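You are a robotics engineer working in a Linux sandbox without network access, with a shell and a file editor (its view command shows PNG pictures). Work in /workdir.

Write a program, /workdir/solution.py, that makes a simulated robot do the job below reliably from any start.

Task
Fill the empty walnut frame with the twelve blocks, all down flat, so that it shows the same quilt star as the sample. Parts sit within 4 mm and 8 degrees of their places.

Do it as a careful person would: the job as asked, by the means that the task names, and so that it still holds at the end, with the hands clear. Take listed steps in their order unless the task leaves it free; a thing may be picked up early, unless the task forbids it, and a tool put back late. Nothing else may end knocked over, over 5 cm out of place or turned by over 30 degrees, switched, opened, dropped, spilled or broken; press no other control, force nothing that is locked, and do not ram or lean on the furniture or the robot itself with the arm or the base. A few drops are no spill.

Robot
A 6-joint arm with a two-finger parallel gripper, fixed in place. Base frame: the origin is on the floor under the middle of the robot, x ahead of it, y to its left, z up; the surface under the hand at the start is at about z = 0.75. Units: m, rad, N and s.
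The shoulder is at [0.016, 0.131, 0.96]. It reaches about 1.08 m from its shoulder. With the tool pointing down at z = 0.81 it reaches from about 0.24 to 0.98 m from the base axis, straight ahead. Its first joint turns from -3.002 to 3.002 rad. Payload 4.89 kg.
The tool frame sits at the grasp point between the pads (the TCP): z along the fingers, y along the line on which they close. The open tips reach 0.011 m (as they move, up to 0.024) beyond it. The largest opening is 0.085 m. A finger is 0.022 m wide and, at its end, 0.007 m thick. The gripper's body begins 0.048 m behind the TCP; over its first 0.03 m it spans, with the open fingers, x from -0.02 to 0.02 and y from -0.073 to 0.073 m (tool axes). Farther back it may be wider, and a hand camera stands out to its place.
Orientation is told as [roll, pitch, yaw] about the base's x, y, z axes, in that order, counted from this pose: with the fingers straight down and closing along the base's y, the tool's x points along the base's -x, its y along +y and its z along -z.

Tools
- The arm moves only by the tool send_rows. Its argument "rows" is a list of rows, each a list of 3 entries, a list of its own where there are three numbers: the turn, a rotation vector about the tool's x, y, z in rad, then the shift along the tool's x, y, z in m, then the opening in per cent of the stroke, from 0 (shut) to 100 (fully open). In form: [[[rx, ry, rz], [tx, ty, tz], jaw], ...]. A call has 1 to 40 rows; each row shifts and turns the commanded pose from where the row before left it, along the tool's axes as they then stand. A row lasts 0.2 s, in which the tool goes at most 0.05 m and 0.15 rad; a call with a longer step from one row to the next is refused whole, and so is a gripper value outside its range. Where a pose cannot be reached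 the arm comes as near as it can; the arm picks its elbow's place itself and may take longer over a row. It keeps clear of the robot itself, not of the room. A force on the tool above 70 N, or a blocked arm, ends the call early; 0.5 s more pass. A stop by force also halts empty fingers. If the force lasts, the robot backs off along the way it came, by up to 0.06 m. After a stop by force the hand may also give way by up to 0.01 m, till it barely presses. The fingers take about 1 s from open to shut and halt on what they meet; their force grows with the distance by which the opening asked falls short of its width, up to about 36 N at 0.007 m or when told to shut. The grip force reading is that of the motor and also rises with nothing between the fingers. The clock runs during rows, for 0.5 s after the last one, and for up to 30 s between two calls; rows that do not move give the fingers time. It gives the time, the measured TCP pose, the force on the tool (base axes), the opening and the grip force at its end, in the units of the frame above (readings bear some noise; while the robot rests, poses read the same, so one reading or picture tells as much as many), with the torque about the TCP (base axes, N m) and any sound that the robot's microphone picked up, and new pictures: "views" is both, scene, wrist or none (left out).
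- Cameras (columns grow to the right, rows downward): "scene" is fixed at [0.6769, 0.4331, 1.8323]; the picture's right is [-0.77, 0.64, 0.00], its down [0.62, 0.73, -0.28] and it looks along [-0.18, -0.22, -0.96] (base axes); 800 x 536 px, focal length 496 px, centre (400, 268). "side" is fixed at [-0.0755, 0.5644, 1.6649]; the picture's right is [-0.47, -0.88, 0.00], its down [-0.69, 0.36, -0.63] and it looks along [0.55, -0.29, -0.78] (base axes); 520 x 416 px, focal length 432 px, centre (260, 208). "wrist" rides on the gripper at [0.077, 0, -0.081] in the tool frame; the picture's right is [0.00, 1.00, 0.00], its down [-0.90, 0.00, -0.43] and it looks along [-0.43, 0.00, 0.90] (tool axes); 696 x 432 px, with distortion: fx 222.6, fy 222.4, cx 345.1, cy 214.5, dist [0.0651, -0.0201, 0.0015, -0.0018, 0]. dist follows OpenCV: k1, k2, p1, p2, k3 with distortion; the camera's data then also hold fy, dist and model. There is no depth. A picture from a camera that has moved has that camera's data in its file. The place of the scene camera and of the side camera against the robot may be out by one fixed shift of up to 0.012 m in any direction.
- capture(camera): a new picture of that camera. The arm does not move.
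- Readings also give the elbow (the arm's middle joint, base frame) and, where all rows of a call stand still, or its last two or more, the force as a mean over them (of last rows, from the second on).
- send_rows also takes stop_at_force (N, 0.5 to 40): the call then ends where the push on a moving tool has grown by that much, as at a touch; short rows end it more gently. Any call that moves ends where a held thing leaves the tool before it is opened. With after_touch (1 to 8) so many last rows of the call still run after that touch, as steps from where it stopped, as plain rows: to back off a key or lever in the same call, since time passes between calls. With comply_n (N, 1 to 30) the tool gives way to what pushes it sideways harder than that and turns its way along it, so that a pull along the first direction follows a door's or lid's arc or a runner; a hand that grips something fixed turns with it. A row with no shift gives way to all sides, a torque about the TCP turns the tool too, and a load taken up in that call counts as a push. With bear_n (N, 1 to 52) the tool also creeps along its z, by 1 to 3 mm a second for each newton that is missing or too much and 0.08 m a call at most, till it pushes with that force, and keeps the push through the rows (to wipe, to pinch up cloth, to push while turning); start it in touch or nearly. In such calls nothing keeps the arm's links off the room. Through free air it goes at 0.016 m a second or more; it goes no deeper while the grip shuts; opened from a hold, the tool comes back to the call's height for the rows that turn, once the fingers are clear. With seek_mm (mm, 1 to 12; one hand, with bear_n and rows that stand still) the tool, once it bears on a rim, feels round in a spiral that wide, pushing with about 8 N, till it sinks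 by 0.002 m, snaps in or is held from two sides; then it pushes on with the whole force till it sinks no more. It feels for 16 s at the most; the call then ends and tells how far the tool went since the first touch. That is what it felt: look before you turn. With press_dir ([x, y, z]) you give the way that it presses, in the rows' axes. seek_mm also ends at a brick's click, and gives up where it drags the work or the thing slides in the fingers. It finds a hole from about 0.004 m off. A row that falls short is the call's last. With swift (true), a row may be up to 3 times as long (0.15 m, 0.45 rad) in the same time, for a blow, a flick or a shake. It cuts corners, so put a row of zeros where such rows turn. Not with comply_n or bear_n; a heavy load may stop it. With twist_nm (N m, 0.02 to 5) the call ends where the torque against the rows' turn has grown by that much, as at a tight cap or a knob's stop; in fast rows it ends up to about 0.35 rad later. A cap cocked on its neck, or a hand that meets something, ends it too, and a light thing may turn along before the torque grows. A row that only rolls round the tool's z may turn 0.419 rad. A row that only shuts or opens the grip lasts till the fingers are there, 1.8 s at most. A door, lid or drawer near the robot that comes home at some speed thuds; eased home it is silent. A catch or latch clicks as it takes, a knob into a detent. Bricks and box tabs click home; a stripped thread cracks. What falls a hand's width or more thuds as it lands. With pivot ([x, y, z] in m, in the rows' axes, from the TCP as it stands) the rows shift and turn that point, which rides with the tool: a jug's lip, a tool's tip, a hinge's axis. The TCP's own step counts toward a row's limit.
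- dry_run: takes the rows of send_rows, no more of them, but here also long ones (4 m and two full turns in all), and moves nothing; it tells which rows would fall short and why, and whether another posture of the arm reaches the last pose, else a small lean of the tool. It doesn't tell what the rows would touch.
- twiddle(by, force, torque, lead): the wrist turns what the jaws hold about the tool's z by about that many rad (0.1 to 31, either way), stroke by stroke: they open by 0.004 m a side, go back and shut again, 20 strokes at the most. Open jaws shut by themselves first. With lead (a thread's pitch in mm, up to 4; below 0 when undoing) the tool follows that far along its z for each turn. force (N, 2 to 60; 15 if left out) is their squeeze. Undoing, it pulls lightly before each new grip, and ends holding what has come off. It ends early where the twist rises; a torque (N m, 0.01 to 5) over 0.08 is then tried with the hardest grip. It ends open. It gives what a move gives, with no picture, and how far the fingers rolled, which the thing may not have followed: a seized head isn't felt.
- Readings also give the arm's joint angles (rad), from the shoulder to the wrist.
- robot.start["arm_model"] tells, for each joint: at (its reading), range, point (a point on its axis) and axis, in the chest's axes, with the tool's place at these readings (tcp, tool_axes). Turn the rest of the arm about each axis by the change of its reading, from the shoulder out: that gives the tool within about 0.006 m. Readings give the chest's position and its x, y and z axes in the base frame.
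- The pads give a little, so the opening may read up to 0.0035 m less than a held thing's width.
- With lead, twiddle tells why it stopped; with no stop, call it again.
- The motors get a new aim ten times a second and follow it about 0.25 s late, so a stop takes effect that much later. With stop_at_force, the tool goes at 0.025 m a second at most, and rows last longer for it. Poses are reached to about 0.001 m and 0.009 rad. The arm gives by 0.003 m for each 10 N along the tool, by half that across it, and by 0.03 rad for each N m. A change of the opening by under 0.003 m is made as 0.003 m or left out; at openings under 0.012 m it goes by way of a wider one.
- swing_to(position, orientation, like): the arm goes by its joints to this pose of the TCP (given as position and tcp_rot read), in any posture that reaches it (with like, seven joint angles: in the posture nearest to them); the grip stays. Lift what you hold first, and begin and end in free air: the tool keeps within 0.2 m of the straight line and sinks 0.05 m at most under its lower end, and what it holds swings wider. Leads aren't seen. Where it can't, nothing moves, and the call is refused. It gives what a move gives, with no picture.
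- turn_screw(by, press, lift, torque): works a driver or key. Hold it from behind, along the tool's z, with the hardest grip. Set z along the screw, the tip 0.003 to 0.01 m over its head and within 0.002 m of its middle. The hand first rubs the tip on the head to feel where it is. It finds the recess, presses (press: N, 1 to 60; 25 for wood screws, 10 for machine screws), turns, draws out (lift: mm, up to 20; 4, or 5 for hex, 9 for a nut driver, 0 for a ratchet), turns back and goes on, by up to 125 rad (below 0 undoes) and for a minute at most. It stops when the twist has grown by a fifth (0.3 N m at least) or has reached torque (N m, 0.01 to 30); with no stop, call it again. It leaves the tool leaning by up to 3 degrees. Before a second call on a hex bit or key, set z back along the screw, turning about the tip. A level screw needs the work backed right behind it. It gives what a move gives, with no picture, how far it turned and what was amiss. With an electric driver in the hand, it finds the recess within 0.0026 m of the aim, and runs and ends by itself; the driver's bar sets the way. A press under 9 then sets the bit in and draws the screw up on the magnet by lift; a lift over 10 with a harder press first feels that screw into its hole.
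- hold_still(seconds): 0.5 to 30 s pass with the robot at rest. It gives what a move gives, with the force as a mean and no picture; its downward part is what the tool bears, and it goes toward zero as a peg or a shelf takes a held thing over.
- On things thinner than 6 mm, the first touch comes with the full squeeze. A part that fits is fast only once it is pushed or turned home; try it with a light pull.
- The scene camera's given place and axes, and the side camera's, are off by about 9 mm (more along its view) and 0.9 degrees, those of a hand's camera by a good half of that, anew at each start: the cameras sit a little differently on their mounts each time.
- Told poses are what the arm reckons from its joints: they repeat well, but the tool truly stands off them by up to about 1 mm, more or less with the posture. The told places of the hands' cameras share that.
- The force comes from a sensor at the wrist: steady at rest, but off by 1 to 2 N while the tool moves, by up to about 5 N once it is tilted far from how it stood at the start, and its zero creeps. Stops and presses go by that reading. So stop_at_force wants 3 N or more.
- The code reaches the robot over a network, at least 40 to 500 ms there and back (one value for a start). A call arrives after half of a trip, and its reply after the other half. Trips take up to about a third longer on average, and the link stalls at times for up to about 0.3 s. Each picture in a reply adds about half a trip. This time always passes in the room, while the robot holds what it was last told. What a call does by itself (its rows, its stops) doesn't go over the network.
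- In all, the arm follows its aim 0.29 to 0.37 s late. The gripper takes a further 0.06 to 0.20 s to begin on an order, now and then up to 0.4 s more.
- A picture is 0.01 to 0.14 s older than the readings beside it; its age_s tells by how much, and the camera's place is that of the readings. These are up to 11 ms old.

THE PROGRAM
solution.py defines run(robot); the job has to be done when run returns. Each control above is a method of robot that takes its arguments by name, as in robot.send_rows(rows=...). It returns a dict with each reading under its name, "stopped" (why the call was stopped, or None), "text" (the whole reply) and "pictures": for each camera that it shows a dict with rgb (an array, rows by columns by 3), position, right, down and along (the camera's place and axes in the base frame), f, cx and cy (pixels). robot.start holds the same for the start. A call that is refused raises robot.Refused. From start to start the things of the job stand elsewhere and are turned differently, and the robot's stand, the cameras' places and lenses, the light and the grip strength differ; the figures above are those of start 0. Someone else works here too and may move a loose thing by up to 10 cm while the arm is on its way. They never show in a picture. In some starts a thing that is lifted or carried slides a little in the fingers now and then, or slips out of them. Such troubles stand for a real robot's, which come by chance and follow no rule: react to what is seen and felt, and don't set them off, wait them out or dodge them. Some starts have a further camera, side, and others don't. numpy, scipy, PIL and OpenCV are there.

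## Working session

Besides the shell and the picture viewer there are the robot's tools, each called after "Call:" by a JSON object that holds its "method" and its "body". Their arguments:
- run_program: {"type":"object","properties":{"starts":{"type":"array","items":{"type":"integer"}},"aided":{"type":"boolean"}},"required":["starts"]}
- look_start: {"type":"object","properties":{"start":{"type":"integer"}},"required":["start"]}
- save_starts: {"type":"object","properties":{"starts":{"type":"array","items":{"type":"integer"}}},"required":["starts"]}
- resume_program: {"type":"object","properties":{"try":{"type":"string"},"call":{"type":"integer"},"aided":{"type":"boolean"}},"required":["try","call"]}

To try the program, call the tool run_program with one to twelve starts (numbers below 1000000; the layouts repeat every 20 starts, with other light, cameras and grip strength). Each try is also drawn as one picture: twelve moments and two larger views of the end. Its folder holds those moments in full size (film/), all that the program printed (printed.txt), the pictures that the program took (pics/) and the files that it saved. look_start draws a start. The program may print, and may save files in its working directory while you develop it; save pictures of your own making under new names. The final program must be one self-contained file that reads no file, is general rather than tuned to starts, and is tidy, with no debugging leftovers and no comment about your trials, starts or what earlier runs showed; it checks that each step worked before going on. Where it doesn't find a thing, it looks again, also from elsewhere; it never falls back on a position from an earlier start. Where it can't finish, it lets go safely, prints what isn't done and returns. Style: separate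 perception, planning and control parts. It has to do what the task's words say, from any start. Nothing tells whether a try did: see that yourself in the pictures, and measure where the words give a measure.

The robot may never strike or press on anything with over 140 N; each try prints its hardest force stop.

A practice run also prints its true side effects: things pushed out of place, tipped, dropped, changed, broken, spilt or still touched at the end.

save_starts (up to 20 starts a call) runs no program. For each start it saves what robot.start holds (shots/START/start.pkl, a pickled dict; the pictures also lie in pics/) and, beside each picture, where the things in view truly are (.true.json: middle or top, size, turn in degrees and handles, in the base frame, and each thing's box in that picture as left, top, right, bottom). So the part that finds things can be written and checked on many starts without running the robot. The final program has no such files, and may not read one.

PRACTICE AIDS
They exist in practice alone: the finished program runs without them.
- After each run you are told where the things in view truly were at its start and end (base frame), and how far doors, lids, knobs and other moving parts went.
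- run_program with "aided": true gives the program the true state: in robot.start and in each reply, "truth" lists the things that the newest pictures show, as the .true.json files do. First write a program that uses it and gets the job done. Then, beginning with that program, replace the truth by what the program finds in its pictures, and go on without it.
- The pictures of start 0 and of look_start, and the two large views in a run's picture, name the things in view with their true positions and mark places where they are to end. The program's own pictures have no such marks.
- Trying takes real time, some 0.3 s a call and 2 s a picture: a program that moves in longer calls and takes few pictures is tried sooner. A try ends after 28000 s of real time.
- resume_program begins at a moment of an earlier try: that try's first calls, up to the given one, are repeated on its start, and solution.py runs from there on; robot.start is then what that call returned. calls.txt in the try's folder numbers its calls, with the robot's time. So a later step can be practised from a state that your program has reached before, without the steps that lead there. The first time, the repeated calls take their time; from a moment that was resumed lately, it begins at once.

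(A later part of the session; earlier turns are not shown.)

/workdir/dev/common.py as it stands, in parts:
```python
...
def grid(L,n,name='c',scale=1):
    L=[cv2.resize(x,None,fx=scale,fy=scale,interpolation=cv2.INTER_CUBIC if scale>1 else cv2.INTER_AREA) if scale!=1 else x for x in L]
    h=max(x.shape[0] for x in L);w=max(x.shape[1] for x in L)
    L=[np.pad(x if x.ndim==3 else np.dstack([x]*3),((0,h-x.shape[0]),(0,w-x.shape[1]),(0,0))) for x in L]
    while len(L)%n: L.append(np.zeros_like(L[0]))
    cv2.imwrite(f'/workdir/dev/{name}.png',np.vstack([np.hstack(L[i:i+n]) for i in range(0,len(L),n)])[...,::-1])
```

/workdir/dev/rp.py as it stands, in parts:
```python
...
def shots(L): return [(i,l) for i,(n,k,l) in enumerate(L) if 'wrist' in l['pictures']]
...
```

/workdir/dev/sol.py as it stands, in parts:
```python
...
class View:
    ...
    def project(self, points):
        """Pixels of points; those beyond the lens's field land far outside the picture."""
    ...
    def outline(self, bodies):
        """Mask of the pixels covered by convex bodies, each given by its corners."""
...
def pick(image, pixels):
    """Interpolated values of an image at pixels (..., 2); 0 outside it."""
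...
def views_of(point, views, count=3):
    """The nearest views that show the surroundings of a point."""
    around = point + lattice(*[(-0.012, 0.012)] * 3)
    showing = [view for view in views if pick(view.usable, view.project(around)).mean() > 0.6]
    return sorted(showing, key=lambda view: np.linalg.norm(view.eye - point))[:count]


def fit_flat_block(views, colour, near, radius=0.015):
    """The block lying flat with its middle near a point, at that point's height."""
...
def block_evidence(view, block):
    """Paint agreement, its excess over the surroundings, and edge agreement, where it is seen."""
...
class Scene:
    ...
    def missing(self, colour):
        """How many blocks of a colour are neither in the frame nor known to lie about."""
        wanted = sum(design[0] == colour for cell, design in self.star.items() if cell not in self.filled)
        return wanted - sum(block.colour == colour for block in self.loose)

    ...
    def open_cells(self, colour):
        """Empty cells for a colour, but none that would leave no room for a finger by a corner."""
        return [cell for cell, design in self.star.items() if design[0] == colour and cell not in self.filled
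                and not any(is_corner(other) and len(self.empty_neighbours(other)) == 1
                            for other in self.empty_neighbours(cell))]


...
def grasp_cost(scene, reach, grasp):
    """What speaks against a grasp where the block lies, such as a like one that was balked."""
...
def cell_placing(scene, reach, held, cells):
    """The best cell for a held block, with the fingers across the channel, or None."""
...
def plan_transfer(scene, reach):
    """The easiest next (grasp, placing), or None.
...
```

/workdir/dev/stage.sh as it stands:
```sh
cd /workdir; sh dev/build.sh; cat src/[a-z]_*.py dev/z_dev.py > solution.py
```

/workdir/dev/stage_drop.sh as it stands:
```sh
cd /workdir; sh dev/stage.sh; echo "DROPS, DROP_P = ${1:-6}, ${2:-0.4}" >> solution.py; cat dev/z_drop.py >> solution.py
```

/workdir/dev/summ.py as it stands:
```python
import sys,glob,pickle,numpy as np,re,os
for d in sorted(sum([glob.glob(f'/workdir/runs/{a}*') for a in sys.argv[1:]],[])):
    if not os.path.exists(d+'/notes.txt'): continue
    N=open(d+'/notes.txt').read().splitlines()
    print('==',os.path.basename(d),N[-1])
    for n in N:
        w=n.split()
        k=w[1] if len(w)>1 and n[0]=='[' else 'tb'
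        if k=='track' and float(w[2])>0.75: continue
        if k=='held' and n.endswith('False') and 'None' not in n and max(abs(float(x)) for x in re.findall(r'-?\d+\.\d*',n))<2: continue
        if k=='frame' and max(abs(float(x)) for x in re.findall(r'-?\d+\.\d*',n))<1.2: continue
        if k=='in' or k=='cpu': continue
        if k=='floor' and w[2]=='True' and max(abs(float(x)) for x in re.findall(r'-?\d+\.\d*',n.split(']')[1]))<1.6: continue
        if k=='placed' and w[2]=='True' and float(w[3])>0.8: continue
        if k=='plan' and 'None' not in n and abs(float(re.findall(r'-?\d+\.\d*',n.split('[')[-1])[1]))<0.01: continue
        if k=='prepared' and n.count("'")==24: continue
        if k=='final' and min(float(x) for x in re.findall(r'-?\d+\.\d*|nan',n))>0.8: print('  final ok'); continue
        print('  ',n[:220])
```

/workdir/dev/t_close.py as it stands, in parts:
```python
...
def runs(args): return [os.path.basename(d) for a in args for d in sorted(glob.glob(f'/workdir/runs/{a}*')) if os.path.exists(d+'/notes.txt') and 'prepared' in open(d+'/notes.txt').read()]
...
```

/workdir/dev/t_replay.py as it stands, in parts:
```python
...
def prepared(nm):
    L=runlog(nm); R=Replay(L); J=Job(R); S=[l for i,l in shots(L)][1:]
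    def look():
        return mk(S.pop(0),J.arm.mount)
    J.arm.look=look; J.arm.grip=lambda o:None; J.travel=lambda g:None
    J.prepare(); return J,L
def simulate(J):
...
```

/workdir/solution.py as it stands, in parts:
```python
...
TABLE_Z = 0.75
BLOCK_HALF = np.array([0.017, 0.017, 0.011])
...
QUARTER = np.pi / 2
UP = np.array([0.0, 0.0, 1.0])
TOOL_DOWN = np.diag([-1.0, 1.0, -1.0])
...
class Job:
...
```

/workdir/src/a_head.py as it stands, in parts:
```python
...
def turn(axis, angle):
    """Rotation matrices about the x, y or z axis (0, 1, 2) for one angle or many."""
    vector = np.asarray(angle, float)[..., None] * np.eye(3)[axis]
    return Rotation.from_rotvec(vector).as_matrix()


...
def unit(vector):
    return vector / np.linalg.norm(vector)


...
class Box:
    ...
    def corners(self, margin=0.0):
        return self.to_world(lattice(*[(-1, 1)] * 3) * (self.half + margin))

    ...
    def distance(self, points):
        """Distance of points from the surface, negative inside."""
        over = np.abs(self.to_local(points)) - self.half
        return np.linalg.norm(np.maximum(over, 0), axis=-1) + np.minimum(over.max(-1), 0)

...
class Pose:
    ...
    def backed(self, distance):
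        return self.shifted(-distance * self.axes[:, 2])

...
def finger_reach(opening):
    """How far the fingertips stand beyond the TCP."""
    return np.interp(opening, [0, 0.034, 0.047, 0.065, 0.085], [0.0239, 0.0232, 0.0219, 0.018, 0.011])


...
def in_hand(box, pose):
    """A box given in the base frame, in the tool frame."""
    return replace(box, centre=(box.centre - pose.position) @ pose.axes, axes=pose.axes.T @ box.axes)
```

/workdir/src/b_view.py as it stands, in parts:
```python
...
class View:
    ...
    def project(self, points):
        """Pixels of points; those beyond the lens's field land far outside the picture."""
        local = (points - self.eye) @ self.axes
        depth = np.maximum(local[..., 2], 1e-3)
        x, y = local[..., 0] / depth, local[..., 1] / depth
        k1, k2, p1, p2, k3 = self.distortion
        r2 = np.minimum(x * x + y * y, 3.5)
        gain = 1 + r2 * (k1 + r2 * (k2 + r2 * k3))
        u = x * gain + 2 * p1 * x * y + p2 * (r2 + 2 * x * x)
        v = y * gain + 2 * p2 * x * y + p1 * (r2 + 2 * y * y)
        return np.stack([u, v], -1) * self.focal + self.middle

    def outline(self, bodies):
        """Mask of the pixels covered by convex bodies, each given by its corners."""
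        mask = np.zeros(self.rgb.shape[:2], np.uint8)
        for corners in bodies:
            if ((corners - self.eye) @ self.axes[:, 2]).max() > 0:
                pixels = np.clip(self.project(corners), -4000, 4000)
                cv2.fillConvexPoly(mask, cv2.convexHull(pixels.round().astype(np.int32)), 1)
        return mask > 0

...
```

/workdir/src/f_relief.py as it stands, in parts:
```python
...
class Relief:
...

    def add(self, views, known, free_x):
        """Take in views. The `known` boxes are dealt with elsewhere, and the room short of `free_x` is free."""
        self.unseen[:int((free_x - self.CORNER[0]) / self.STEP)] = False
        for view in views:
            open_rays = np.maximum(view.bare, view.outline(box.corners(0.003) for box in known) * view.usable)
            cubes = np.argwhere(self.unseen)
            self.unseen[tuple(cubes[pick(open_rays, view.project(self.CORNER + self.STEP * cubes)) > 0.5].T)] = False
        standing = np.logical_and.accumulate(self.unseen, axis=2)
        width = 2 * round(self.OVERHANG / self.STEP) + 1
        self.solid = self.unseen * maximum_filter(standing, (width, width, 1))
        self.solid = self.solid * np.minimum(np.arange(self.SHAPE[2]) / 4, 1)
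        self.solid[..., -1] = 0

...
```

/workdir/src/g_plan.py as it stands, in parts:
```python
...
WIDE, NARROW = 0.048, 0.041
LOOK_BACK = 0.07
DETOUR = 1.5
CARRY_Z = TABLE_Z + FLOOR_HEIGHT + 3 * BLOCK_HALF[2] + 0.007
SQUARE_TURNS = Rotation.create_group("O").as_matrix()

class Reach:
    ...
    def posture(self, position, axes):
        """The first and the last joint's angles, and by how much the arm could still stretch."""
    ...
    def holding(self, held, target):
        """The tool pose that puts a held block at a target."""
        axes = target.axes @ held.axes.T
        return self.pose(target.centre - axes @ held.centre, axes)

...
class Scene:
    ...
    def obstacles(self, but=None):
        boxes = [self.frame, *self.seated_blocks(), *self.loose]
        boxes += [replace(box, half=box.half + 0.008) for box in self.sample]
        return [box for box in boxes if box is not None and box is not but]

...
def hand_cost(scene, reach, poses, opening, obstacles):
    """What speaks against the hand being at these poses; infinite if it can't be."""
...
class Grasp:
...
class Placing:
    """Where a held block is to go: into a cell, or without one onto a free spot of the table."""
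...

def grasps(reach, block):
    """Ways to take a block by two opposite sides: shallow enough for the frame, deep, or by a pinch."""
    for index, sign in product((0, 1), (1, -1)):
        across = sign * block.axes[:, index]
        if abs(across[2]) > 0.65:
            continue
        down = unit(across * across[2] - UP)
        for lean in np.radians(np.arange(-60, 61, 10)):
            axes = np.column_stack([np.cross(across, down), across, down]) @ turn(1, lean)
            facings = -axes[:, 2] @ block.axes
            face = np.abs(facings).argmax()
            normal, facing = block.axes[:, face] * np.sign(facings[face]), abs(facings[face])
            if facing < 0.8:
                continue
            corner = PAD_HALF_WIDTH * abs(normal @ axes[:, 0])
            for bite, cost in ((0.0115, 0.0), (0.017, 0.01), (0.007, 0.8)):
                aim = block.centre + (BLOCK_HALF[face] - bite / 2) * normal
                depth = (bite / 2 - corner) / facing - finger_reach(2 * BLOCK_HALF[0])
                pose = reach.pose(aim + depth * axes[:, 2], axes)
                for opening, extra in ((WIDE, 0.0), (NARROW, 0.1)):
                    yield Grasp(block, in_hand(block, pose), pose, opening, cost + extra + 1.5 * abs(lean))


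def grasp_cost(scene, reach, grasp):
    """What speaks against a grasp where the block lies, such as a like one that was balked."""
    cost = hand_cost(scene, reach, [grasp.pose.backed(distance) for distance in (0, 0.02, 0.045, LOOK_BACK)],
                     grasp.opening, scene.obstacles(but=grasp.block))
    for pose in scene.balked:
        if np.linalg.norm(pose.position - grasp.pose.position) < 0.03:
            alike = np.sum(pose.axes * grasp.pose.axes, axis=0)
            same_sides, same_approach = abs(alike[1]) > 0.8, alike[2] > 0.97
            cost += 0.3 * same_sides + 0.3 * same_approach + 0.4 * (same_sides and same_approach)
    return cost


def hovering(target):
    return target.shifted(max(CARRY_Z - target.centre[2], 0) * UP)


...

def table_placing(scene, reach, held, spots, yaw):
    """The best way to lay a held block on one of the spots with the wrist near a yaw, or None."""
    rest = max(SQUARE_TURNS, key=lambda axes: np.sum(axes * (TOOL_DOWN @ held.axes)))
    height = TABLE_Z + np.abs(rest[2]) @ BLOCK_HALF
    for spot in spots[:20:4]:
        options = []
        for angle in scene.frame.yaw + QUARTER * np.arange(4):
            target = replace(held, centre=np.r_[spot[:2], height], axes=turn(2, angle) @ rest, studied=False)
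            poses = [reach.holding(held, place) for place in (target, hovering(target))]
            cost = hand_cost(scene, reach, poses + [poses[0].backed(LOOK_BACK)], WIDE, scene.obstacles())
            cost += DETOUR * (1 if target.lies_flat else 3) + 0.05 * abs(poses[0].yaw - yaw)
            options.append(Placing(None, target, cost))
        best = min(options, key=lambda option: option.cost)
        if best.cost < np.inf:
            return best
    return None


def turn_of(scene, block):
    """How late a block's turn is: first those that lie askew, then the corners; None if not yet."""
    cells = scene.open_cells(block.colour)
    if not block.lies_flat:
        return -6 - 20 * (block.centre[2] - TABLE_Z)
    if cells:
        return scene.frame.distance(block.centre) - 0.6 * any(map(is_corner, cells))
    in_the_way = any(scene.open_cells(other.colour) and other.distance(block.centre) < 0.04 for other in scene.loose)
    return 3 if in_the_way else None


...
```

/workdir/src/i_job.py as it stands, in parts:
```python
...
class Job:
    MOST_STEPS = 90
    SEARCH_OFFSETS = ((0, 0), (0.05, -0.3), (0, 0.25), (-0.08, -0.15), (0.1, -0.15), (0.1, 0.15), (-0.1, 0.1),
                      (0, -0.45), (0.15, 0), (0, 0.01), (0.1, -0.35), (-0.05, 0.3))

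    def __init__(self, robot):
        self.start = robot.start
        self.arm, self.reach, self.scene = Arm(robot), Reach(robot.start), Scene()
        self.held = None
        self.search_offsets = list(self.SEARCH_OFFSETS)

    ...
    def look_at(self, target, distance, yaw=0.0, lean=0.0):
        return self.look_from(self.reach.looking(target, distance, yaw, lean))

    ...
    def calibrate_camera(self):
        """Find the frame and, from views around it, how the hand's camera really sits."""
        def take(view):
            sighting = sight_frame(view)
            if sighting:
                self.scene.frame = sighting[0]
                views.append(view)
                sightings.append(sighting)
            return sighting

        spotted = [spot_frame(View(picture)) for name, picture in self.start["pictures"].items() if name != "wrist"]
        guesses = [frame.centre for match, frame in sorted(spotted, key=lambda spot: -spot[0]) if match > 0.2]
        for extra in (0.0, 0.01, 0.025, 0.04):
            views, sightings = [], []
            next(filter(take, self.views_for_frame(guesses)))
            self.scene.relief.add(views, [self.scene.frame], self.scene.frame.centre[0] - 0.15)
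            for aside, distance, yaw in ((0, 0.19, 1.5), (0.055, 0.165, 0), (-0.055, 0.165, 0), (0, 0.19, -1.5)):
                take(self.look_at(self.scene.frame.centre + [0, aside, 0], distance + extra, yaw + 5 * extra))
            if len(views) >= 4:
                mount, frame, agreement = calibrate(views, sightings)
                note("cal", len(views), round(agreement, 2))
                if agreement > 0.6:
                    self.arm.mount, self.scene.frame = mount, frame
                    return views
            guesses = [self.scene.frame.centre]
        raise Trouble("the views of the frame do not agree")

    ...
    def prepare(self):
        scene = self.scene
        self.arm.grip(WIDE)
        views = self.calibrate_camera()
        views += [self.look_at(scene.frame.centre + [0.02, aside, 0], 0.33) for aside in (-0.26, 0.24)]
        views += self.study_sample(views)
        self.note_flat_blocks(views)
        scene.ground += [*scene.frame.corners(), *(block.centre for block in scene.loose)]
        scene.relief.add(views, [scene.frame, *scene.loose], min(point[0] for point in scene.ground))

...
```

```bash
cd /workdir; python3 - <<'E'
s=open('src/g_plan.py').read()
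i=s.index('def grasps('); j=s.index('def grasp_cost')
s=s[:i]+'''def grasps(reach, block):
    """Ways to take a block by two opposite sides: shallow enough for the frame, deep, or by a pinch."""
    for index, sign, lean in product((0, 1), (1, -1), np.radians(np.arange(-60, 61, 10))):
        across = sign * block.axes[:, index]
        if abs(across[2]) > 0.65:
            continue
        down = unit(across * across[2] - UP)
        axes = np.column_stack([np.cross(across, down), across, down]) @ turn(1, lean)
        for face, (bite, least_facing, cost) in product((1 - index, 2), BITES):
            facing = -block.axes[:, face] @ axes[:, 2]
            normal, facing = block.axes[:, face] * np.sign(facing), abs(facing)
            if facing < least_facing:
                continue
            aim = block.centre + (BLOCK_HALF[face] - bite / 2) * normal
            depth = (bite / 2 - PAD_HALF_WIDTH * abs(normal @ axes[:, 0])) / facing - finger_reach(2 * BLOCK_HALF[0])
            pose = reach.pose(aim + depth * axes[:, 2], axes)
            for opening, extra in ((WIDE, 0.0), (NARROW, 0.1)):
                yield Grasp(block, in_hand(block, pose), pose, opening, cost + extra + 1.5 * abs(lean))


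'''+s[j:]
i=s.index('def table_placing('); j=s.index('def turn_of')
s=s[:i]+'''def table_placing(scene, reach, held, spots, yaw):
    """The best way to lay a held block on one of the spots with the wrist near a yaw, or None."""
    rests = [turn(2, scene.frame.yaw) @ axes for axes in SQUARE_TURNS if axes[2] @ held.axes[2] < -0.45]
    for spot in spots[:20:4]:
        options = []
        for axes in rests:
            centre = np.r_[spot[:2], TABLE_Z + np.abs(axes[2]) @ BLOCK_HALF]
            target = replace(held, centre=centre, axes=axes, studied=False)
            poses = [reach.holding(held, place) for place in (target, hovering(target))]
            cost = hand_cost(scene, reach, poses + [poses[0].backed(LOOK_BACK)], WIDE, scene.obstacles())
            cost += DETOUR * (1 if target.lies_flat else 3) + 0.05 * abs(poses[0].yaw - yaw)
            options.append(Placing(None, target, cost))
        best = min(options, key=lambda option: option.cost)
        if best.cost < np.inf:
            return best
    return None


'''+s[j:]
s=s.replace('DETOUR = 1.5\n','DETOUR = 1.5\nBITES = ((0.0115, 0.8, 0.0), (0.017, 0.45, 0.01), (0.007, 0.9, 0.8))  # depth, least squareness to the face, cost\n')
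open('src/g_plan.py','w').write(s)
E
cd dev; cat > t_rel.py <<'E'
from t_replay import *
out=[]
for nm in runs(sys.argv[1:]):
    J,L=prepared(nm); r=J.scene.relief
    top=np.where(r.solid>0,np.arange(22),0).max(-1)
    im=cv2.applyColorMap((top*12).astype(np.uint8),cv2.COLORMAP_TURBO)[...,::-1].copy(); im[top==0]=200
    im=cv2.resize(im,None,fx=4,fy=4,interpolation=cv2.INTER_NEAREST)
    px=lambda p:(((p[...,:2]-r.CORNER[:2])/r.STEP+.5)*4)[...,::-1].astype(np.int32)
    for b in J.scene.obstacles(): cv2.polylines(im,[cv2.convexHull(px(b.corners()))],True,(0,0,0))
    for t in {t['name']+str(np.round(t['centre'],2)):t for i,l in shots(L)[:10] for t in l['truth']}.values():
        if 'block' in t['name']: cv2.circle(im,tuple(px(np.array(t['centre']))),2,(255,0,0),-1)
    out.append(im[130:480,200:]); print(nm,simulate(J))
grid(out,2)
E
python3 t_rel.py 006 007
```

```text
006_start0 y y y y t t t r r r10 t(0.6,0.2)
007_start2 y y y y10 t t r t t r r10 rP30(1.1,1.5) r
007_start3 y y y y r t r t r t t30L(0.9,0.4) rP40L(0.0,1.5) rP(0.0,1.5) r
007_start8 y y y r t t t r r r20L(0.4,0.2) yP30nL^2(2.1,1.5) y t
```

View /workdir/dev/c.png

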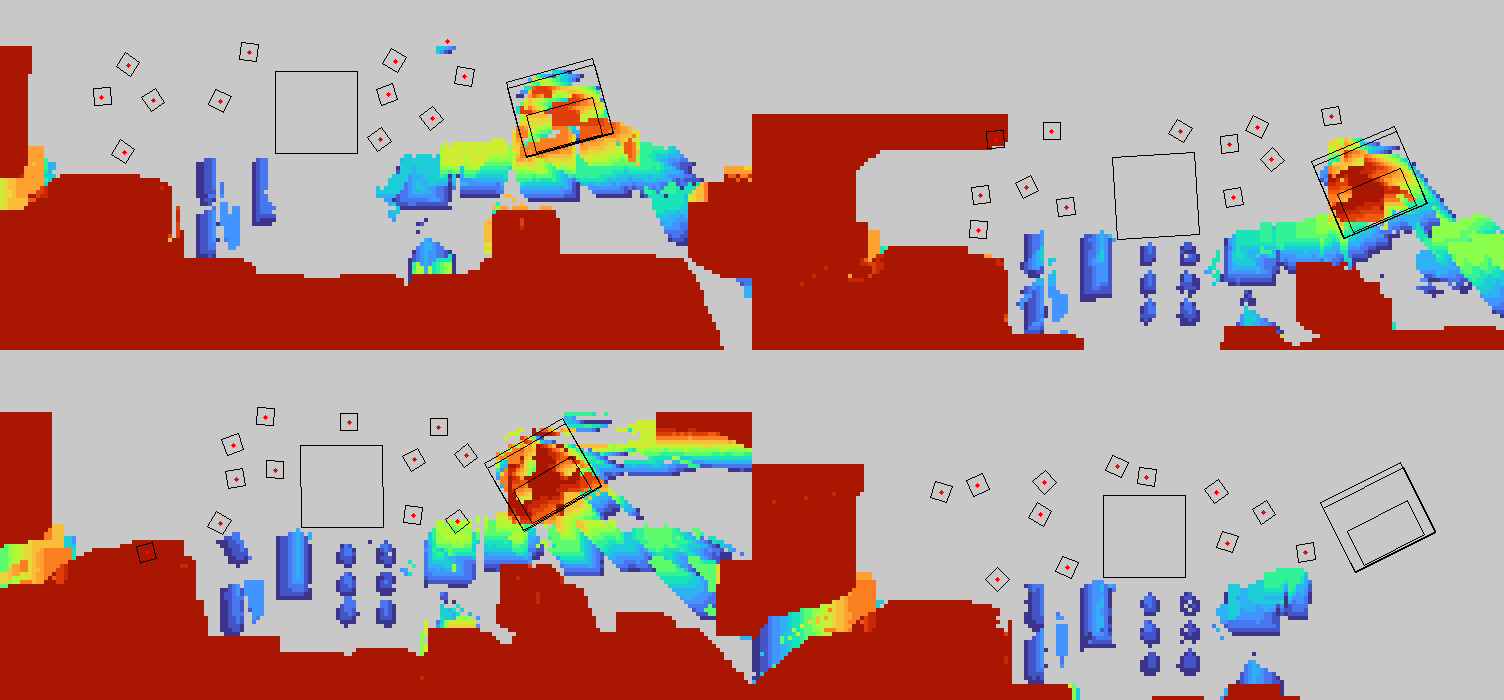

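```bash
cd /workdir; cat > dev/ed.py <<'E'
def sub(p,*pairs):
    p='/workdir/'+p
    s=open(p).read()
    for a,b in pairs:
        assert s.count(a)==1,(p,a,s.count(a))
        s=s.replace(a,b)
    open(p,'w').write(s)
def between(p,a,b,new):
    p='/workdir/'+p
    s=open(p).read(); i=s.index(a); j=s.index(b,i) if b else len(s)
    open(p,'w').write(s[:i]+new+s[j:])
E
cd dev; python3 - <<'E'
from ed import *
between('src/b_view.py','        depth = np.maximum(local','    def outline','''        depth = np.maximum(local[..., 2], 1e-3)
        beyond = np.maximum(np.hypot(local[..., 0], local[..., 1]) / (1.87 * depth), 1)
        x, y = local[..., 0] / (depth * beyond), local[..., 1] / (depth * beyond)
        k1, k2, p1, p2, k3 = self.distortion
        r2 = x * x + y * y
        gain = 1 + r2 * (k1 + r2 * (k2 + r2 * k3))
        u = x * gain + 2 * p1 * x * y + p2 * (r2 + 2 * x * x)
        v = y * gain + 2 * p2 * x * y + p1 * (r2 + 2 * y * y)
        return np.stack([u * beyond, v * beyond], -1) * self.focal + self.middle

''')
between('src/f_relief.py','    def add(','        for view in views','''    def add(self, views, known):
        """Take in views. The `known` boxes are dealt with elsewhere, and the room short of them is free."""
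        x, y = (self.CORNER[i] + self.STEP * np.arange(self.SHAPE[i]) for i in (0, 1))
        corners = np.concatenate([box.corners() for box in known])
        front = np.min(corners[:, :1] + 0.15 * np.abs(y - corners[:, 1:2]), axis=0)
        self.unseen[x[:, None] < front + 0.02] = False
''')
sub('src/i_job.py',("[self.scene.frame], self.scene.frame.centre[0] - 0.15)","[self.scene.frame])"),(", min(point[0] for point in scene.ground))",")"))
E
python3 t_rel.py 006 007
```

```text
006_start0 y y y y t t t r r r10 t(0.6,0.2)
007_start2 y y y y10 t t r t t r r r10
007_start3 y y y y r t r t r t t30L(0.9,0.4) rP40L(0.0,1.5) rP(0.0,1.5) r
007_start8 y y y r t t t r r r20L(0.4,0.2) yP30nL^2(2.1,1.5) y t
```

View /workdir/dev/c.png

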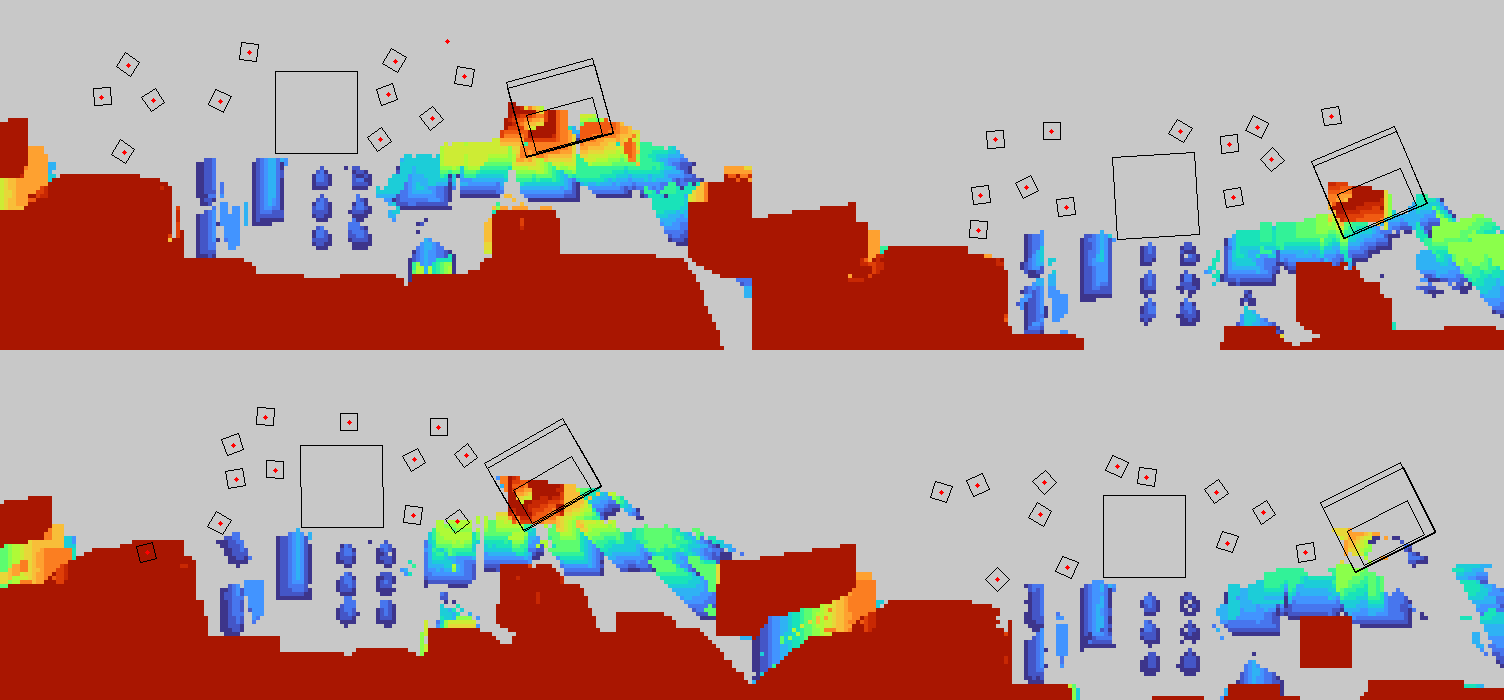

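```bash
cd /workdir/dev; python3 - <<'E'
from ed import *
between('src/f_relief.py','    def add(','    def doubt','''    def add(self, views, known):
        """Take in views. The `known` boxes are dealt with elsewhere, and the room short of them is free."""
        for view in views:
            open_rays = np.maximum(view.bare, view.outline(box.corners(0.003) for box in known) * view.usable)
            cubes = np.argwhere(self.unseen)
            self.unseen[tuple(cubes[pick(open_rays, view.project(self.CORNER + self.STEP * cubes)) > 0.5].T)] = False
        x, y, z = (self.CORNER[i] + self.STEP * np.arange(self.SHAPE[i]) for i in range(3))
        corners = np.concatenate([box.corners() for box in known])
        front = np.min(corners[:, :1] + 0.15 * np.abs(y - corners[:, 1:2]), axis=0)
        unseen = self.unseen & (x[:, None] > front + 0.02)[..., None]
        standing = np.logical_and.accumulate(unseen, axis=2)
        width = 2 * round(self.OVERHANG / self.STEP) + 1
        weight = np.minimum((z - z[0]) / 0.03, 1) * (z < z[-1])
        self.solid = unseen * maximum_filter(standing, (width, width, 1)) * weight

''')
E
cat > t5.py <<'E'
from t_replay import *
nf=Job.note_flat_blocks
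def spy(s,views):
    global V; V=views; nf(s,views)
Job.note_flat_blocks=spy
J,L=prepared('006_start0')
p=np.array([0.442,0.45,0.761])
T=[t for i,l in shots(L)[:10] for t in l['truth'] if 'block' in t['name']]; t=min(T,key=lambda t:np.linalg.norm(t['centre']-p)); print(t['name'],t['centre'])
p=np.array(t['centre']); near=views_of(p,V); print([V.index(v) for v in near],[v.project(p).round() for v in V])
for c in COLOURS:
    b=fit_flat_block(near,c,p); print(c,b.centre,[block_evidence(v,b).round(2) for v in near],J.scene.missing(c))
J,L=prepared('007_start3'); sc,R=J.scene,J.reach
while (tr:=plan_transfer(sc,R)):
    g,p=tr; sc.loose.remove(g.block)
    if p.cell: sc.filled.add(p.cell)
    else:
        sc.loose.append(p.target); print(p.target.centre,p.target.axes.round(2),g.pose,sc.frame.distance(p.target.centre))
        for g in grasps(R,p.target):
            if g.cost==0: print('   ',round(g.pose.yaw,2),grasp_cost(sc,R,g),getattr(cell_placing(replace(sc,loose=[]),R,g.held,sc.open_cells('red')),'cost',None))
E
python3 t5.py
```

```text
star point block [0.44, 0.491, 0.761]
[0] [array([588.,  24.]), array([469., 359.]), array([ 806., -149.]), array([1049., -152.]), array([ -75., -786.]), array([794.,  20.]), array([367.,   7.]), array([ 371., -411.]), array([ -51., -294.])]
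yellow [0.405299  0.5130118 0.761    ] [array([-0.82,  0.04,  0.16])] 0
red [0.43991496 0.49030817 0.761     ] [array([0.95, 1.71, 0.61])] 1
teal [0.43969751 0.49053394 0.761     ] [array([0.39, 1.03, 0.61])] 0
[0.51910183 0.14444157 0.761     ] [[ 0.  1.  0.]
 [-1.  0.  0.]
 [ 0.  0.  1.]] Pose(position=array([ 0.73850575, -0.11610492,  0.77868462]), yaw=np.float64(0.23994273529124843), pitch=np.float64(-0.6981317007977319), roll=np.float64(-1.3877787807814457e-17)) 0.0606793749799088
    3.14 inf 0.20800000000000063
    0.0 0.0 None
    -1.57 0.0 None
    1.57 0.0 None
[0.51910183 0.41444159 0.761     ] [[ 0.  1.  0.]
 [-1.  0.  0.]
 [ 0.  0.  1.]] Pose(position=array([0.51910183, 0.14444157, 0.7837    ]), yaw=np.float64(0.0016687943969115708), pitch=np.float64(0.0), roll=np.float64(0.0)) 0.05981989197971084
    3.14 0.027378435636598475 0.20800000000000063
    0.0 0.0 None
    -1.57 0.0 None
    1.57 0.0 None
```

```bash
cd /workdir/dev; python3 - <<'E'
from ed import *
sub('src/g_plan.py',('''    rests = [turn(2, scene.frame.yaw) @ axes for axes in SQUARE_TURNS if axes[2] @ held.axes[2] < -0.45]
    for spot in spots[:20:4]:
        options = []
        for axes in rests:
            centre = np.r_[spot[:2], TABLE_Z + np.abs(axes[2]) @ BLOCK_HALF]
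            target = replace(held, centre=centre, axes=axes, studied=False)
''','''    rests = [axes for axes in SQUARE_TURNS if axes[2] @ held.axes[2] < -0.45]
    for spot in spots[:20:4]:
        options, slant = [], turn(2, reach.posture(spot, TOOL_DOWN)[0] + QUARTER / 2)
        for axes in rests:
            centre = np.r_[spot[:2], TABLE_Z + np.abs(axes[2]) @ BLOCK_HALF]
            target = replace(held, centre=centre, axes=slant @ axes, studied=False)
'''),
('''    """The best way to lay a held block on one of the spots with the wrist near a yaw, or None."""''',
'''    """The best way to lay a held block on one of the spots with the wrist near a yaw, or None.

    It is laid on the slant, so that the wrist can take it again from all four sides.
    """'''))
sub('src/i_job.py',('''        views += [self.look_at(scene.frame.centre + [0.02, aside, 0], 0.33) for aside in (-0.26, 0.24)]
''','''        views += [self.look_at(scene.frame.centre + [x, y, 0], 0.33, yaw) for x, y, yaw in self.SURVEY]
'''),
('''    SEARCH_OFFSETS = (''','''    SURVEY = ((0.11, -0.3, -1.5), (-0.04, -0.24, 0.0), (-0.04, 0.22, 0.0), (0.09, 0.2, 1.5))
    SEARCH_OFFSETS = ('''))
E
cd ..; sh dev/stage_drop.sh 6 0.5; python3 -c "import solution"
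```

```text
(no output)
```

Call:
{"method": "run_program", "body": {"starts": [3,12], "aided": true}}

```text
start 3: the program ran to its end; ended at 1586 s after 678 calls; force stops 0; side effects: none; picture: runs/008_start3/film.png
truly, at the start (base frame, m): walnut frame middle [0.63, 0.28, 0.76], turned -90.0 degrees; corner block middle [0.568, 0.528, 0.761], turned 36.0 degrees; star point block middle [0.501, 0.294, 0.761], turned -179.0 degrees; star point block middle [0.614, 0.068, 0.761], turned 11.0 degrees; corner block middle [0.686, 0.422, 0.761], turned 173.0 degrees; star point block middle [0.702, 0.036, 0.762], turned 60.0 degrees; star point block middle [0.546, 0.062, 0.761], turned -69.0 degrees; corner block middle [0.596, 0.146, 0.761], turned 177.0 degrees; star point block middle [0.49, 0.127, 0.761], turned -3.0 degrees; star point block middle [0.576, 0.424, 0.761], turned -150.0 degrees; corner block middle [0.51, 0.473, 0.761], turned 90.0 degrees; star point block middle [0.698, 0.51, 0.761], turned 37.0 degrees; star point block middle [0.761, -0.11, 0.761], turned 105.0 degrees; thank you stamp middle [0.76, -0.31, 0.783], turned -90.0 degrees; handmade stamp middle [0.82, -0.31, 0.783], turned -90.0 degrees; roller embosser folder middle [0.85, -0.143, 0.8], turned to -0.0 degrees (shut 0.0, open 110.0)
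truly, at the end (base frame, m): 
truly, parts that move: roller embosser folder turns from 0 (shut) to 110 (open) degrees: -0 at the start, -0 to -0 on the way, -0 at the end; roller embosser plate slides from 0 (shut) to 250 (open) mm: 0 at the start, 0 to 0.8 on the way, 0.8 at the end
Trying again, as a yellow block has slipped from the fingers.
Trying again, as a yellow block has slipped from the fingers.
Trying again, as the fingers have not got hold of a yellow block.
Trying again, as a yellow block has slipped from the fingers.
Trying again, as a teal block has slipped from the fingers.
Trying again, as a red block has slipped from the fingers.
Trying again, as a red block has slipped from the fingers.
Done: the frame shows the star.

start 12: the program ran to its end; ended at 927 s after 396 calls; force stops 0; side effects: none; picture: runs/008_start12/film.png
truly, at the start (base frame, m): walnut frame middle [0.63, 0.43, 0.76], turned -90.0 degrees; corner block middle [0.496, 0.412, 0.761], turned 168.0 degrees; star point block middle [0.588, 0.567, 0.761], turned 68.0 degrees; star point block middle [0.711, 0.228, 0.761], turned 118.0 degrees; corner block middle [0.532, 0.681, 0.761], turned -101.0 degrees; star point block middle [0.628, 0.231, 0.761], turned -24.0 degrees; star point block middle [0.533, 0.202, 0.761], turned -150.0 degrees; corner block middle [0.698, 0.302, 0.761], turned -101.0 degrees; star point block middle [0.512, 0.037, 0.761], turned -7.0 degrees; star point block middle [0.685, 0.596, 0.761], turned 53.0 degrees; corner block middle [0.508, 0.572, 0.761], turned 4.0 degrees; star point block middle [0.611, 0.688, 0.761], turned -50.0 degrees; star point block middle [0.555, 0.138, 0.761], turned -89.0 degrees
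truly, at the end (base frame, m): walnut frame middle [0.63, 0.43, 0.76], turned -90.0 degrees; corner block middle [0.577, 0.483, 0.773], turned -180.0 degrees; star point block middle [0.577, 0.412, 0.773], turned 90.0 degrees; star point block middle [0.649, 0.483, 0.773], turned 90.0 degrees; corner block middle [0.683, 0.483, 0.773], turned -90.0 degrees; star point block middle [0.649, 0.378, 0.773], turned -180.0 degrees; star point block middle [0.614, 0.378, 0.773], turned -89.0 degrees; corner block middle [0.577, 0.377, 0.773], turned -90.0 degrees; star point block middle [0.614, 0.482, 0.773], turned 0.0 degrees; star point block middle [0.577, 0.447, 0.773], turned -90.0 degrees; corner block middle [0.683, 0.377, 0.773], turned 0.0 degrees; star point block middle [0.682, 0.449, 0.773], turned 0.0 degrees; star point block middle [0.682, 0.413, 0.773], turned 90.0 degrees; badge back middle [0.77, 0.44, 0.753], turned -90.0 degrees; badge front middle [0.77, 0.52, 0.754], turned -90.0 degrees; plain card middle [0.8, 0.33, 0.75], turned -90.0 degrees
truly, parts that move: roller embosser folder turns from 0 (shut) to 110 (open) degrees: -0 at the start, -0 to -0 on the way, -0 at the end; roller embosser plate slides from 0 (shut) to 250 (open) mm: 0 at the start, 0 to 0 on the way, 0 at the end
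Trying again, as a red block has slipped from the fingers.
Trying again, as a teal block has slipped from the fingers.
Trying again, as a red block has slipped from the fingers.
Trying again, as a red block has slipped from the fingers.
Done: the frame shows the star.
```

```bash
cd /workdir; python3 dev/summ.py 008; cat runs/008_start3/notes.txt | tail -30; tail -5 runs/008_start3/calls.txt
```

```text
== 008_start12 [397] cpu 113
   [12] cal 5 0.81
   [62] floor True [-0.5  0.3  1.8] [0.5, -0.1, 0.6]
   [137] DROP red [0.618 0.226 0.825]
   [137] trouble a red block has slipped from the fingers
   [145] free red [0.614 0.176 0.768] [-0.05  1.   -0.03] 1.08 0.16 [0.65 1.88 0.65]
   [145] around [0.616 0.226 0.77 ] red (array([0.6138, 0.1759, 0.7684]), array([-0.05,  1.  , -0.03]))
   [145] plan red [0.614 0.176 0.768] None [-1.93  0.53  0.05  1.57]
   [154] laid True [0.527 0.293 0.761] True [0.1 0.7 1.7]
   [232] DROP teal [0.695 0.428 0.845]
   [232] trouble a teal block has slipped from the fingers
   [240] free teal [0.619 0.442 0.782] [ 0.01 -0.03 -1.  ] 1.29 0.43 [0.75 1.81 0.69]
   [240] around [0.695 0.428 0.77 ] teal (array([0.6186, 0.4418, 0.7824]), array([ 0.01, -0.03, -1.  ]))
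   [240] plan teal [0.619 0.442 0.782] None [0.86 0.18 0.05 1.53]
   [249] laid True [0.512 0.563 0.761] True [ 0.6 -0.   2.4]
   [262] track 0.69 [630.  431.1] 0.76
   [271] track 0.71 [630.  430.9] 0.2
   [285] DROP red [0.538 0.148 0.837]
   [285] trouble a red block has slipped from the fingers
   [293] free red [0.554 0.137 0.782] [-0.97 -0.04 -0.23] 0.17 0.92 [-0.1   0.9   0.25]
   [293] free red [0.458 0.279 0.792] [-0.78  0.47 -0.43] 0.18 -0.11 [0.18 0.61 0.21]
   [293] free red [0.553 0.137 0.782] [-0.22 -0.85 -0.48] 0.22 0.92 [-0.13  0.88  0.31]
   [293] around [0.537 0.148 0.77 ] red None
   [306] DROP red [0.515 0.016 0.825]
   [306] trouble a red block has slipped from the fingers
   [314] free red [ 0.534 -0.037  0.768] [ 1.   -0.03  0.  ] 1.11 0.12 [0.64 2.01 0.65]
   [314] around [0.514 0.017 0.77 ] red (array([ 0.5344, -0.0374,  0.7676]), array([ 1.  , -0.03,  0.  ]))
   [314] free red [ 0.534 -0.043  0.796] [-0.05 -0.94 -0.34] -0.25 -0.06 [-0.73  0.28  0.27]
   [314] free red [0.466 0.126 0.807] [-0.61 -0.77  0.19] -0.05 -0.41 [-0.37  0.94  0.13]
   [314] free red [ 0.432 -0.027  0.774] [-0.52 -0.51 -0.68] 0.4 0.17 [0.38 0.73 0.15]
   [314] around [0.514 0.017 0.77 ] red None
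   [314] plan red [ 0.534 -0.037  0.768] None [-2.21  0.52  0.05  1.51]
   [323] laid True [0.527 0.293 0.761] True [-0.1 -0.   1. ]
   [355] frame [ 1.2 -0.3  0. ]
   [362] floor True [0.1 0.6 1.6] [0.6, 0.8, 0.4]
   [371] track 0.72 [630.1 431.5] 0.01
   [371] free red [0.686 0.423 0.794] [-0.89 -0.4  -0.19] 0.46 0.25 [0.28 0.92 0.28]
   [371] free red [0.628 0.481 0.794] [-0.81 -0.54 -0.23] 0.31 0.25 [0.2  1.06 0.19]
   [371] free red [0.577 0.443 0.794] [-0.76 -0.03 -0.65] 0.65 0.46 [0.36 0.76 0.37]
   [371] around [0.631 0.431 0.77 ] red None
   [381] frame [ 1.8 -0.4  0. ]
  final ok
== 008_start3 [679] cpu 159
   [12] cal 5 0.92
   [38] DROP yellow [0.545 0.187 0.832]
   [38] trouble a yellow block has slipped from the fingers
   [46] free yellow [0.498 0.162 0.77 ] [0.02 0.6  0.8 ] 0.71 0.5 [0.17 0.94 0.58]
   [46] around [0.544 0.187 0.77 ] yellow (array([0.498 , 0.162 , 0.7698]), array([0.02, 0.6 , 0.8 ]))
   [46] plan yellow [0.498 0.162 0.77 ] None [-1.55  0.02  0.05  1.54]
   [55] laid True [0.684 0.129 0.761] True [-0.1 -0.6  1.6]
   [70] DROP yellow [0.577 0.235 0.833]
   [70] trouble a yellow block has slipped from the fingers
   [78] free yellow [0.571 0.227 0.782] [-0.96  0.16  0.25] 0.77 0.36 [0.68 1.76 0.29]
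   [78] around [0.576 0.235 0.77 ] yellow (array([0.5709, 0.2272, 0.7819]), array([-0.96,  0.16,  0.25]))
   [78] plan yellow [0.571 0.227 0.782] None [0.1  0.71 0.05 1.52]
   [83] missed 0.0212 None [0.9 0.4 1. ]
   [85] trouble the fingers have not got hold of a yellow block
   [91] free yellow [0.567 0.232 0.779] [-0.41 -0.   -0.91] 0.9 0.34 [0.38 1.41 0.57]
   [91] around [0.571 0.227 0.77 ] yellow (array([0.5667, 0.232 , 0.7788]), array([-0.41, -0.  , -0.91]))
   [91] plan yellow [0.567 0.232 0.779] None [0.03 0.17 0.05 1.52]
   [100] laid True [0.669 0.429 0.761] True [ 0.7  0.3 -0.3]
   [153] DROP yellow [0.671 0.197 0.832]
   [153] trouble a yellow block has slipped from the fingers
   [161] free yellow [0.672 0.118 0.761] [-0.01 -0.03  1.  ] 1.37 1.36 [0.96 1.59 0.6 ]
   [161] around [0.672 0.197 0.77 ] yellow (array([0.6723, 0.1186, 0.761 ]), array([0., 0., 1.]))
   [183] unsure yellow False [-0.01  0.76  0.4 ]
   [189] free yellow [0.568 0.529 0.761] [-0.03 -0.01  1.  ] 0.94 0.94 [0.46 1.2  0.55]
   [189] around [0.568 0.528 0.77 ] yellow (array([0.5677, 0.5287, 0.761 ]), array([0., 0., 1.]))
   [192] unsure yellow True [-0.07  0.74  0.39]
   [241] DROP teal [0.57  0.292 0.844]
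   [241] trouble a teal block has slipped from the fingers
   [249] free teal [0.577 0.258 0.786] [-0.29  0.65 -0.7 ] 1.38 0.4 [0.95 1.72 0.61]
   [249] around [0.57  0.291 0.77 ] teal (array([0.5775, 0.258 , 0.7856]), array([-0.29,  0.65, -0.7 ]))
   [249] plan teal [0.577 0.258 0.786] None [-1.34  0.29  0.05  1.53]
   [258] laid True [0.669 0.429 0.761] True [0.6 0.2 1.1]
   [294] DROP red [0.654 0.344 0.833]
   [294] trouble a red block has slipped from the fingers
   [302] free red [0.627 0.34  0.785] [-0.49  0.87  0.01] 1.16 -0.09 [0.9  2.15 0.55]
   [302] around [0.654 0.345 0.77 ] red (array([0.6268, 0.3398, 0.7853]), array([-0.49,  0.87,  0.01]))
   [302] plan red [0.627 0.34  0.785] None [0.13 0.71 0.05 1.8 ]
   [312] laid True [0.549 0.429 0.761] True [0.2 0.1 1.4]
   [328] DROP red [0.608 0.324 0.844]
   [328] trouble a red block has slipped from the fingers
   [336] free red [0.574 0.297 0.794] [-0.89  0.1  -0.45] 0.59 0.37 [0.38 0.74 0.32]
   [336] free red [0.499 0.409 0.801] [-0.25  0.73 -0.64] -0.12 -0.3 [-0.33  0.36  0.04]
   [336] free red [0.491 0.424 0.779] [-0.75 -0.25 -0.61] -0.11 -0.28 [-0.33  0.56  0.04]
   [336] around [0.608 0.324 0.77 ] red None
   [349] balked at [-0.3  0.7 21.6] [0.05, 0.02, -0.02]
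   [354] balked at [-0.7 -0.3 22.1] [0.05, 0.02, 0.0]
   [359] balked at [-0.3 -0.2 22.3] [-0.03, 0.06, 0.02]
   [364] balked at [-1.2 -0.3 21.2] [0.05, 0.02, 0.0]
   [367] laid True [0.519 0.414 0.761] True [-0.2  0.3  1.2]
   [407] balked at [0.2 0.3 6.9] [0.09, -0.01, -0.02]
   [449] balked at [-0.5  0.5 23.4] [0.15, 0.13, 0.01]
   [455] balked at [-0.4  0.8 22.9] [0.11, 0.01, -0.02]
   [461] balked at [-0.6  0.1 21.7] [0.04, 0.09, -0.02]
   [467] balked at [-0.3 -0.3 21.7] [0.13, 0.05, 0.0]
   [470] laid True [0.519 0.414 0.761] True [-0.3  0.7  0.6]
   [485] balked at [-0.3 -0.3 22. ] [0.06, 0.05, 0.0]
   [490] balked at [-0.1 -0.1 22. ] [0.2, 0.04, -0.01]
   [495] balked at [-1.2 -0.5 21.2] [0.09, 0.03, 0.0]
   [500] balked at [-1.3 -0.1 20.4] [0.01, 0.07, 0.01]
   [503] laid True [0.519 0.414 0.761] True [ 0.8 -0.3  1.4]
   [519] balked at [-0.6 -0.4 17.9] [0.1, 0.08, 0.0]
   [524] balked at [-0.6 -0.3 17.4] [-0.03, 0.02, 0.01]
   [529] balked at [ 0.3 -0.2 17.7] [0.07, 0.08, 0.0]
   [534] balked at [-0.1 -0.1 16.9] [-0.01, 0.11, 0.01]
   [537] laid True [0.519 0.414 0.761] True [-0.3 -0.4  0.4]
   [551] balked at [-0.8  0.1 16.2] [0.04, 0.08, -0.03]
   [562] plan red [ 0.761 -0.111  0.761] (0.5, 1.5) [0.25 0.52 0.05 0.11]
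   [568] free red [ 0.76  -0.11   0.762] [-0.05 -0.01  1.  ] 1.12 1.1 [0.73 1.67 0.54]
   [568] around [ 0.761 -0.111  0.77 ] red (array([ 0.7603, -0.1104,  0.761 ]), array([0., 0., 1.]))
   [568] free red [ 0.785 -0.101  0.789] [-0.67 -0.74 -0.04] 0.84 0.2 [0.82 0.71 0.23]
   [568] free red [ 0.785 -0.095  0.792] [-0.72 -0.69  0.06] 0.92 0.04 [0.83 0.91 0.32]
   [568] free red [0.847 0.022 0.797] [ 0.25 -0.92  0.3 ] 0.57 0.1 [0.64 1.14 0.24]
   [568] around [ 0.761 -0.111  0.77 ] red None
   [568] plan red [ 0.76  -0.11   0.761] (0.5, 1.5) [0.26 0.52 0.05 0.11]
   [575] lift touched [-0.3, -1.0, 0.6]
   [580] held [-2.   0.5  1. ] False
   [580] frame [ 1.9 -0.4  0. ]
   [586] balked at [16.3 -0.3 27.4] [0.11, 0.1, 0.01]
   [595] balked at [16.5 -1.1 27.2] [0.15, 0.05, 0.08]
   [604] balked at [17.1 -0.7 26.7] [0.11, 0.04, 0.04]
   [613] balked at [17.2 -1.  26.8] [0.13, 0.04, 0.04]
   [616] laid True [0.519 0.414 0.761] True [0.6 0.6 0.5]
   [628] frame [-1.5  0.1  0. ]
   [642] free red [0.614 0.227 0.794] [-0.05 -0.8   0.6 ] 0.28 0.32 [-0.01  0.8   0.3 ]
   [642] free red [0.629 0.326 0.794] [-0.32 -0.88  0.35] 0.19 0.23 [0.13 0.93 0.1 ]
   [642] free red [0.572 0.286 0.794] [-0.91 -0.39  0.16] 0.51 0.32 [0.48 0.95 0.18]
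   [642] around [0.63 0.28 0.77] red None
   [648] free red [ 0.638 -0.133  0.808] [ 0.74 -0.63 -0.24] -0.13 -0.4 [-0.33  1.11  0.05]
   [648] free red [ 0.566 -0.122  0.779] [-0.96  0.07  0.28] 0.29 -0.07 [0.31 0.66 0.09]
   [648] free red [ 0.568 -0.121  0.787] [ 0.1 -1.  -0. ] 0.29 -0.08 [0.29 0.98 0.1 ]
   [648] around [ 0.68  -0.019  0.77 ] red None
   [654] free red [0.631 0.447 0.761] [ 0.   -0.06 -1.  ] 1.21 1.2 [0.75 1.77 0.6 ]
   [654] around [0.63  0.531 0.77 ] red (array([0.6305, 0.4473, 0.761 ]), array([0., 0., 1.]))
  final ok
[618] plan red [0.519 0.414 0.761] (0.5, 1.5) [-0.27  0.    0.05  0.11]
[628] held [-0.4  0.5 -0.5] False
[628] track 1.0 [630.3 279.9] 0.19
[628] frame [-1.5  0.1  0. ]
[631] in [ 0.6 -0.5  3.7] [0.4, -0.5, 0.2]
[633] floor True [-0.  -0.2  0.5] [0.4, 0.6, 0.1]
[636] track 1.0 [630.4 280. ] 0.25
[636] placed True 1.0
[642] track 1.0 [630.2 280.6] 0.22
[642] free red [0.614 0.227 0.794] [-0.05 -0.8   0.6 ] 0.28 0.32 [-0.01  0.8   0.3 ]
[642] free red [0.629 0.326 0.794] [-0.32 -0.88  0.35] 0.19 0.23 [0.13 0.93 0.1 ]
[642] free red [0.572 0.286 0.794] [-0.91 -0.39  0.16] 0.51 0.32 [0.48 0.95 0.18]
[642] around [0.63 0.28 0.77] red None
[648] free red [ 0.638 -0.133  0.808] [ 0.74 -0.63 -0.24] -0.13 -0.4 [-0.33  1.11  0.05]
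[648] free red [ 0.566 -0.122  0.779] [-0.96  0.07  0.28] 0.29 -0.07 [0.31 0.66 0.09]
[648] free red [ 0.568 -0.121  0.787] [ 0.1 -1.  -0. ] 0.29 -0.08 [0.29 0.98 0.1 ]
[648] around [ 0.68  -0.019  0.77 ] red None
[654] free red [0.631 0.447 0.761] [ 0.   -0.06 -1.  ] 1.21 1.2 [0.75 1.77 0.6 ]
[654] around [0.63  0.531 0.77 ] red (array([0.6305, 0.4473, 0.761 ]), array([0., 0., 1.]))
[654] plan red [0.63  0.447 0.761] (1.5, -0.5) [1.36 0.   0.05 0.11]
[664] held [ 0.7 -0.3 -0.9] False
[664] track 0.99 [629.9 279.8] -0.09
[664] frame [-0.4 -1.1  0. ]
[667] in [-0.8 -0.3  2. ] [0.4, -0.7, -0.3]
[669] floor True [0.6 0.1 0.8] [0.9, -0.1, 0.5]
[672] track 1.0 [629.9 280.4] 0.08
[672] placed True 1.0
[674] track 0.99 [630.1 280. ] 0.29
[678] final [1. 1. 1. 1. 1. 1. 1. 1. 1. 1. 1. 1.]
[679] cpu 159
674 1576.8 s send_rows
675 1578.1 s send_rows
676 1582.3 s send_rows
677 1583.5 s send_rows
678 1585.3 s send_rows
```

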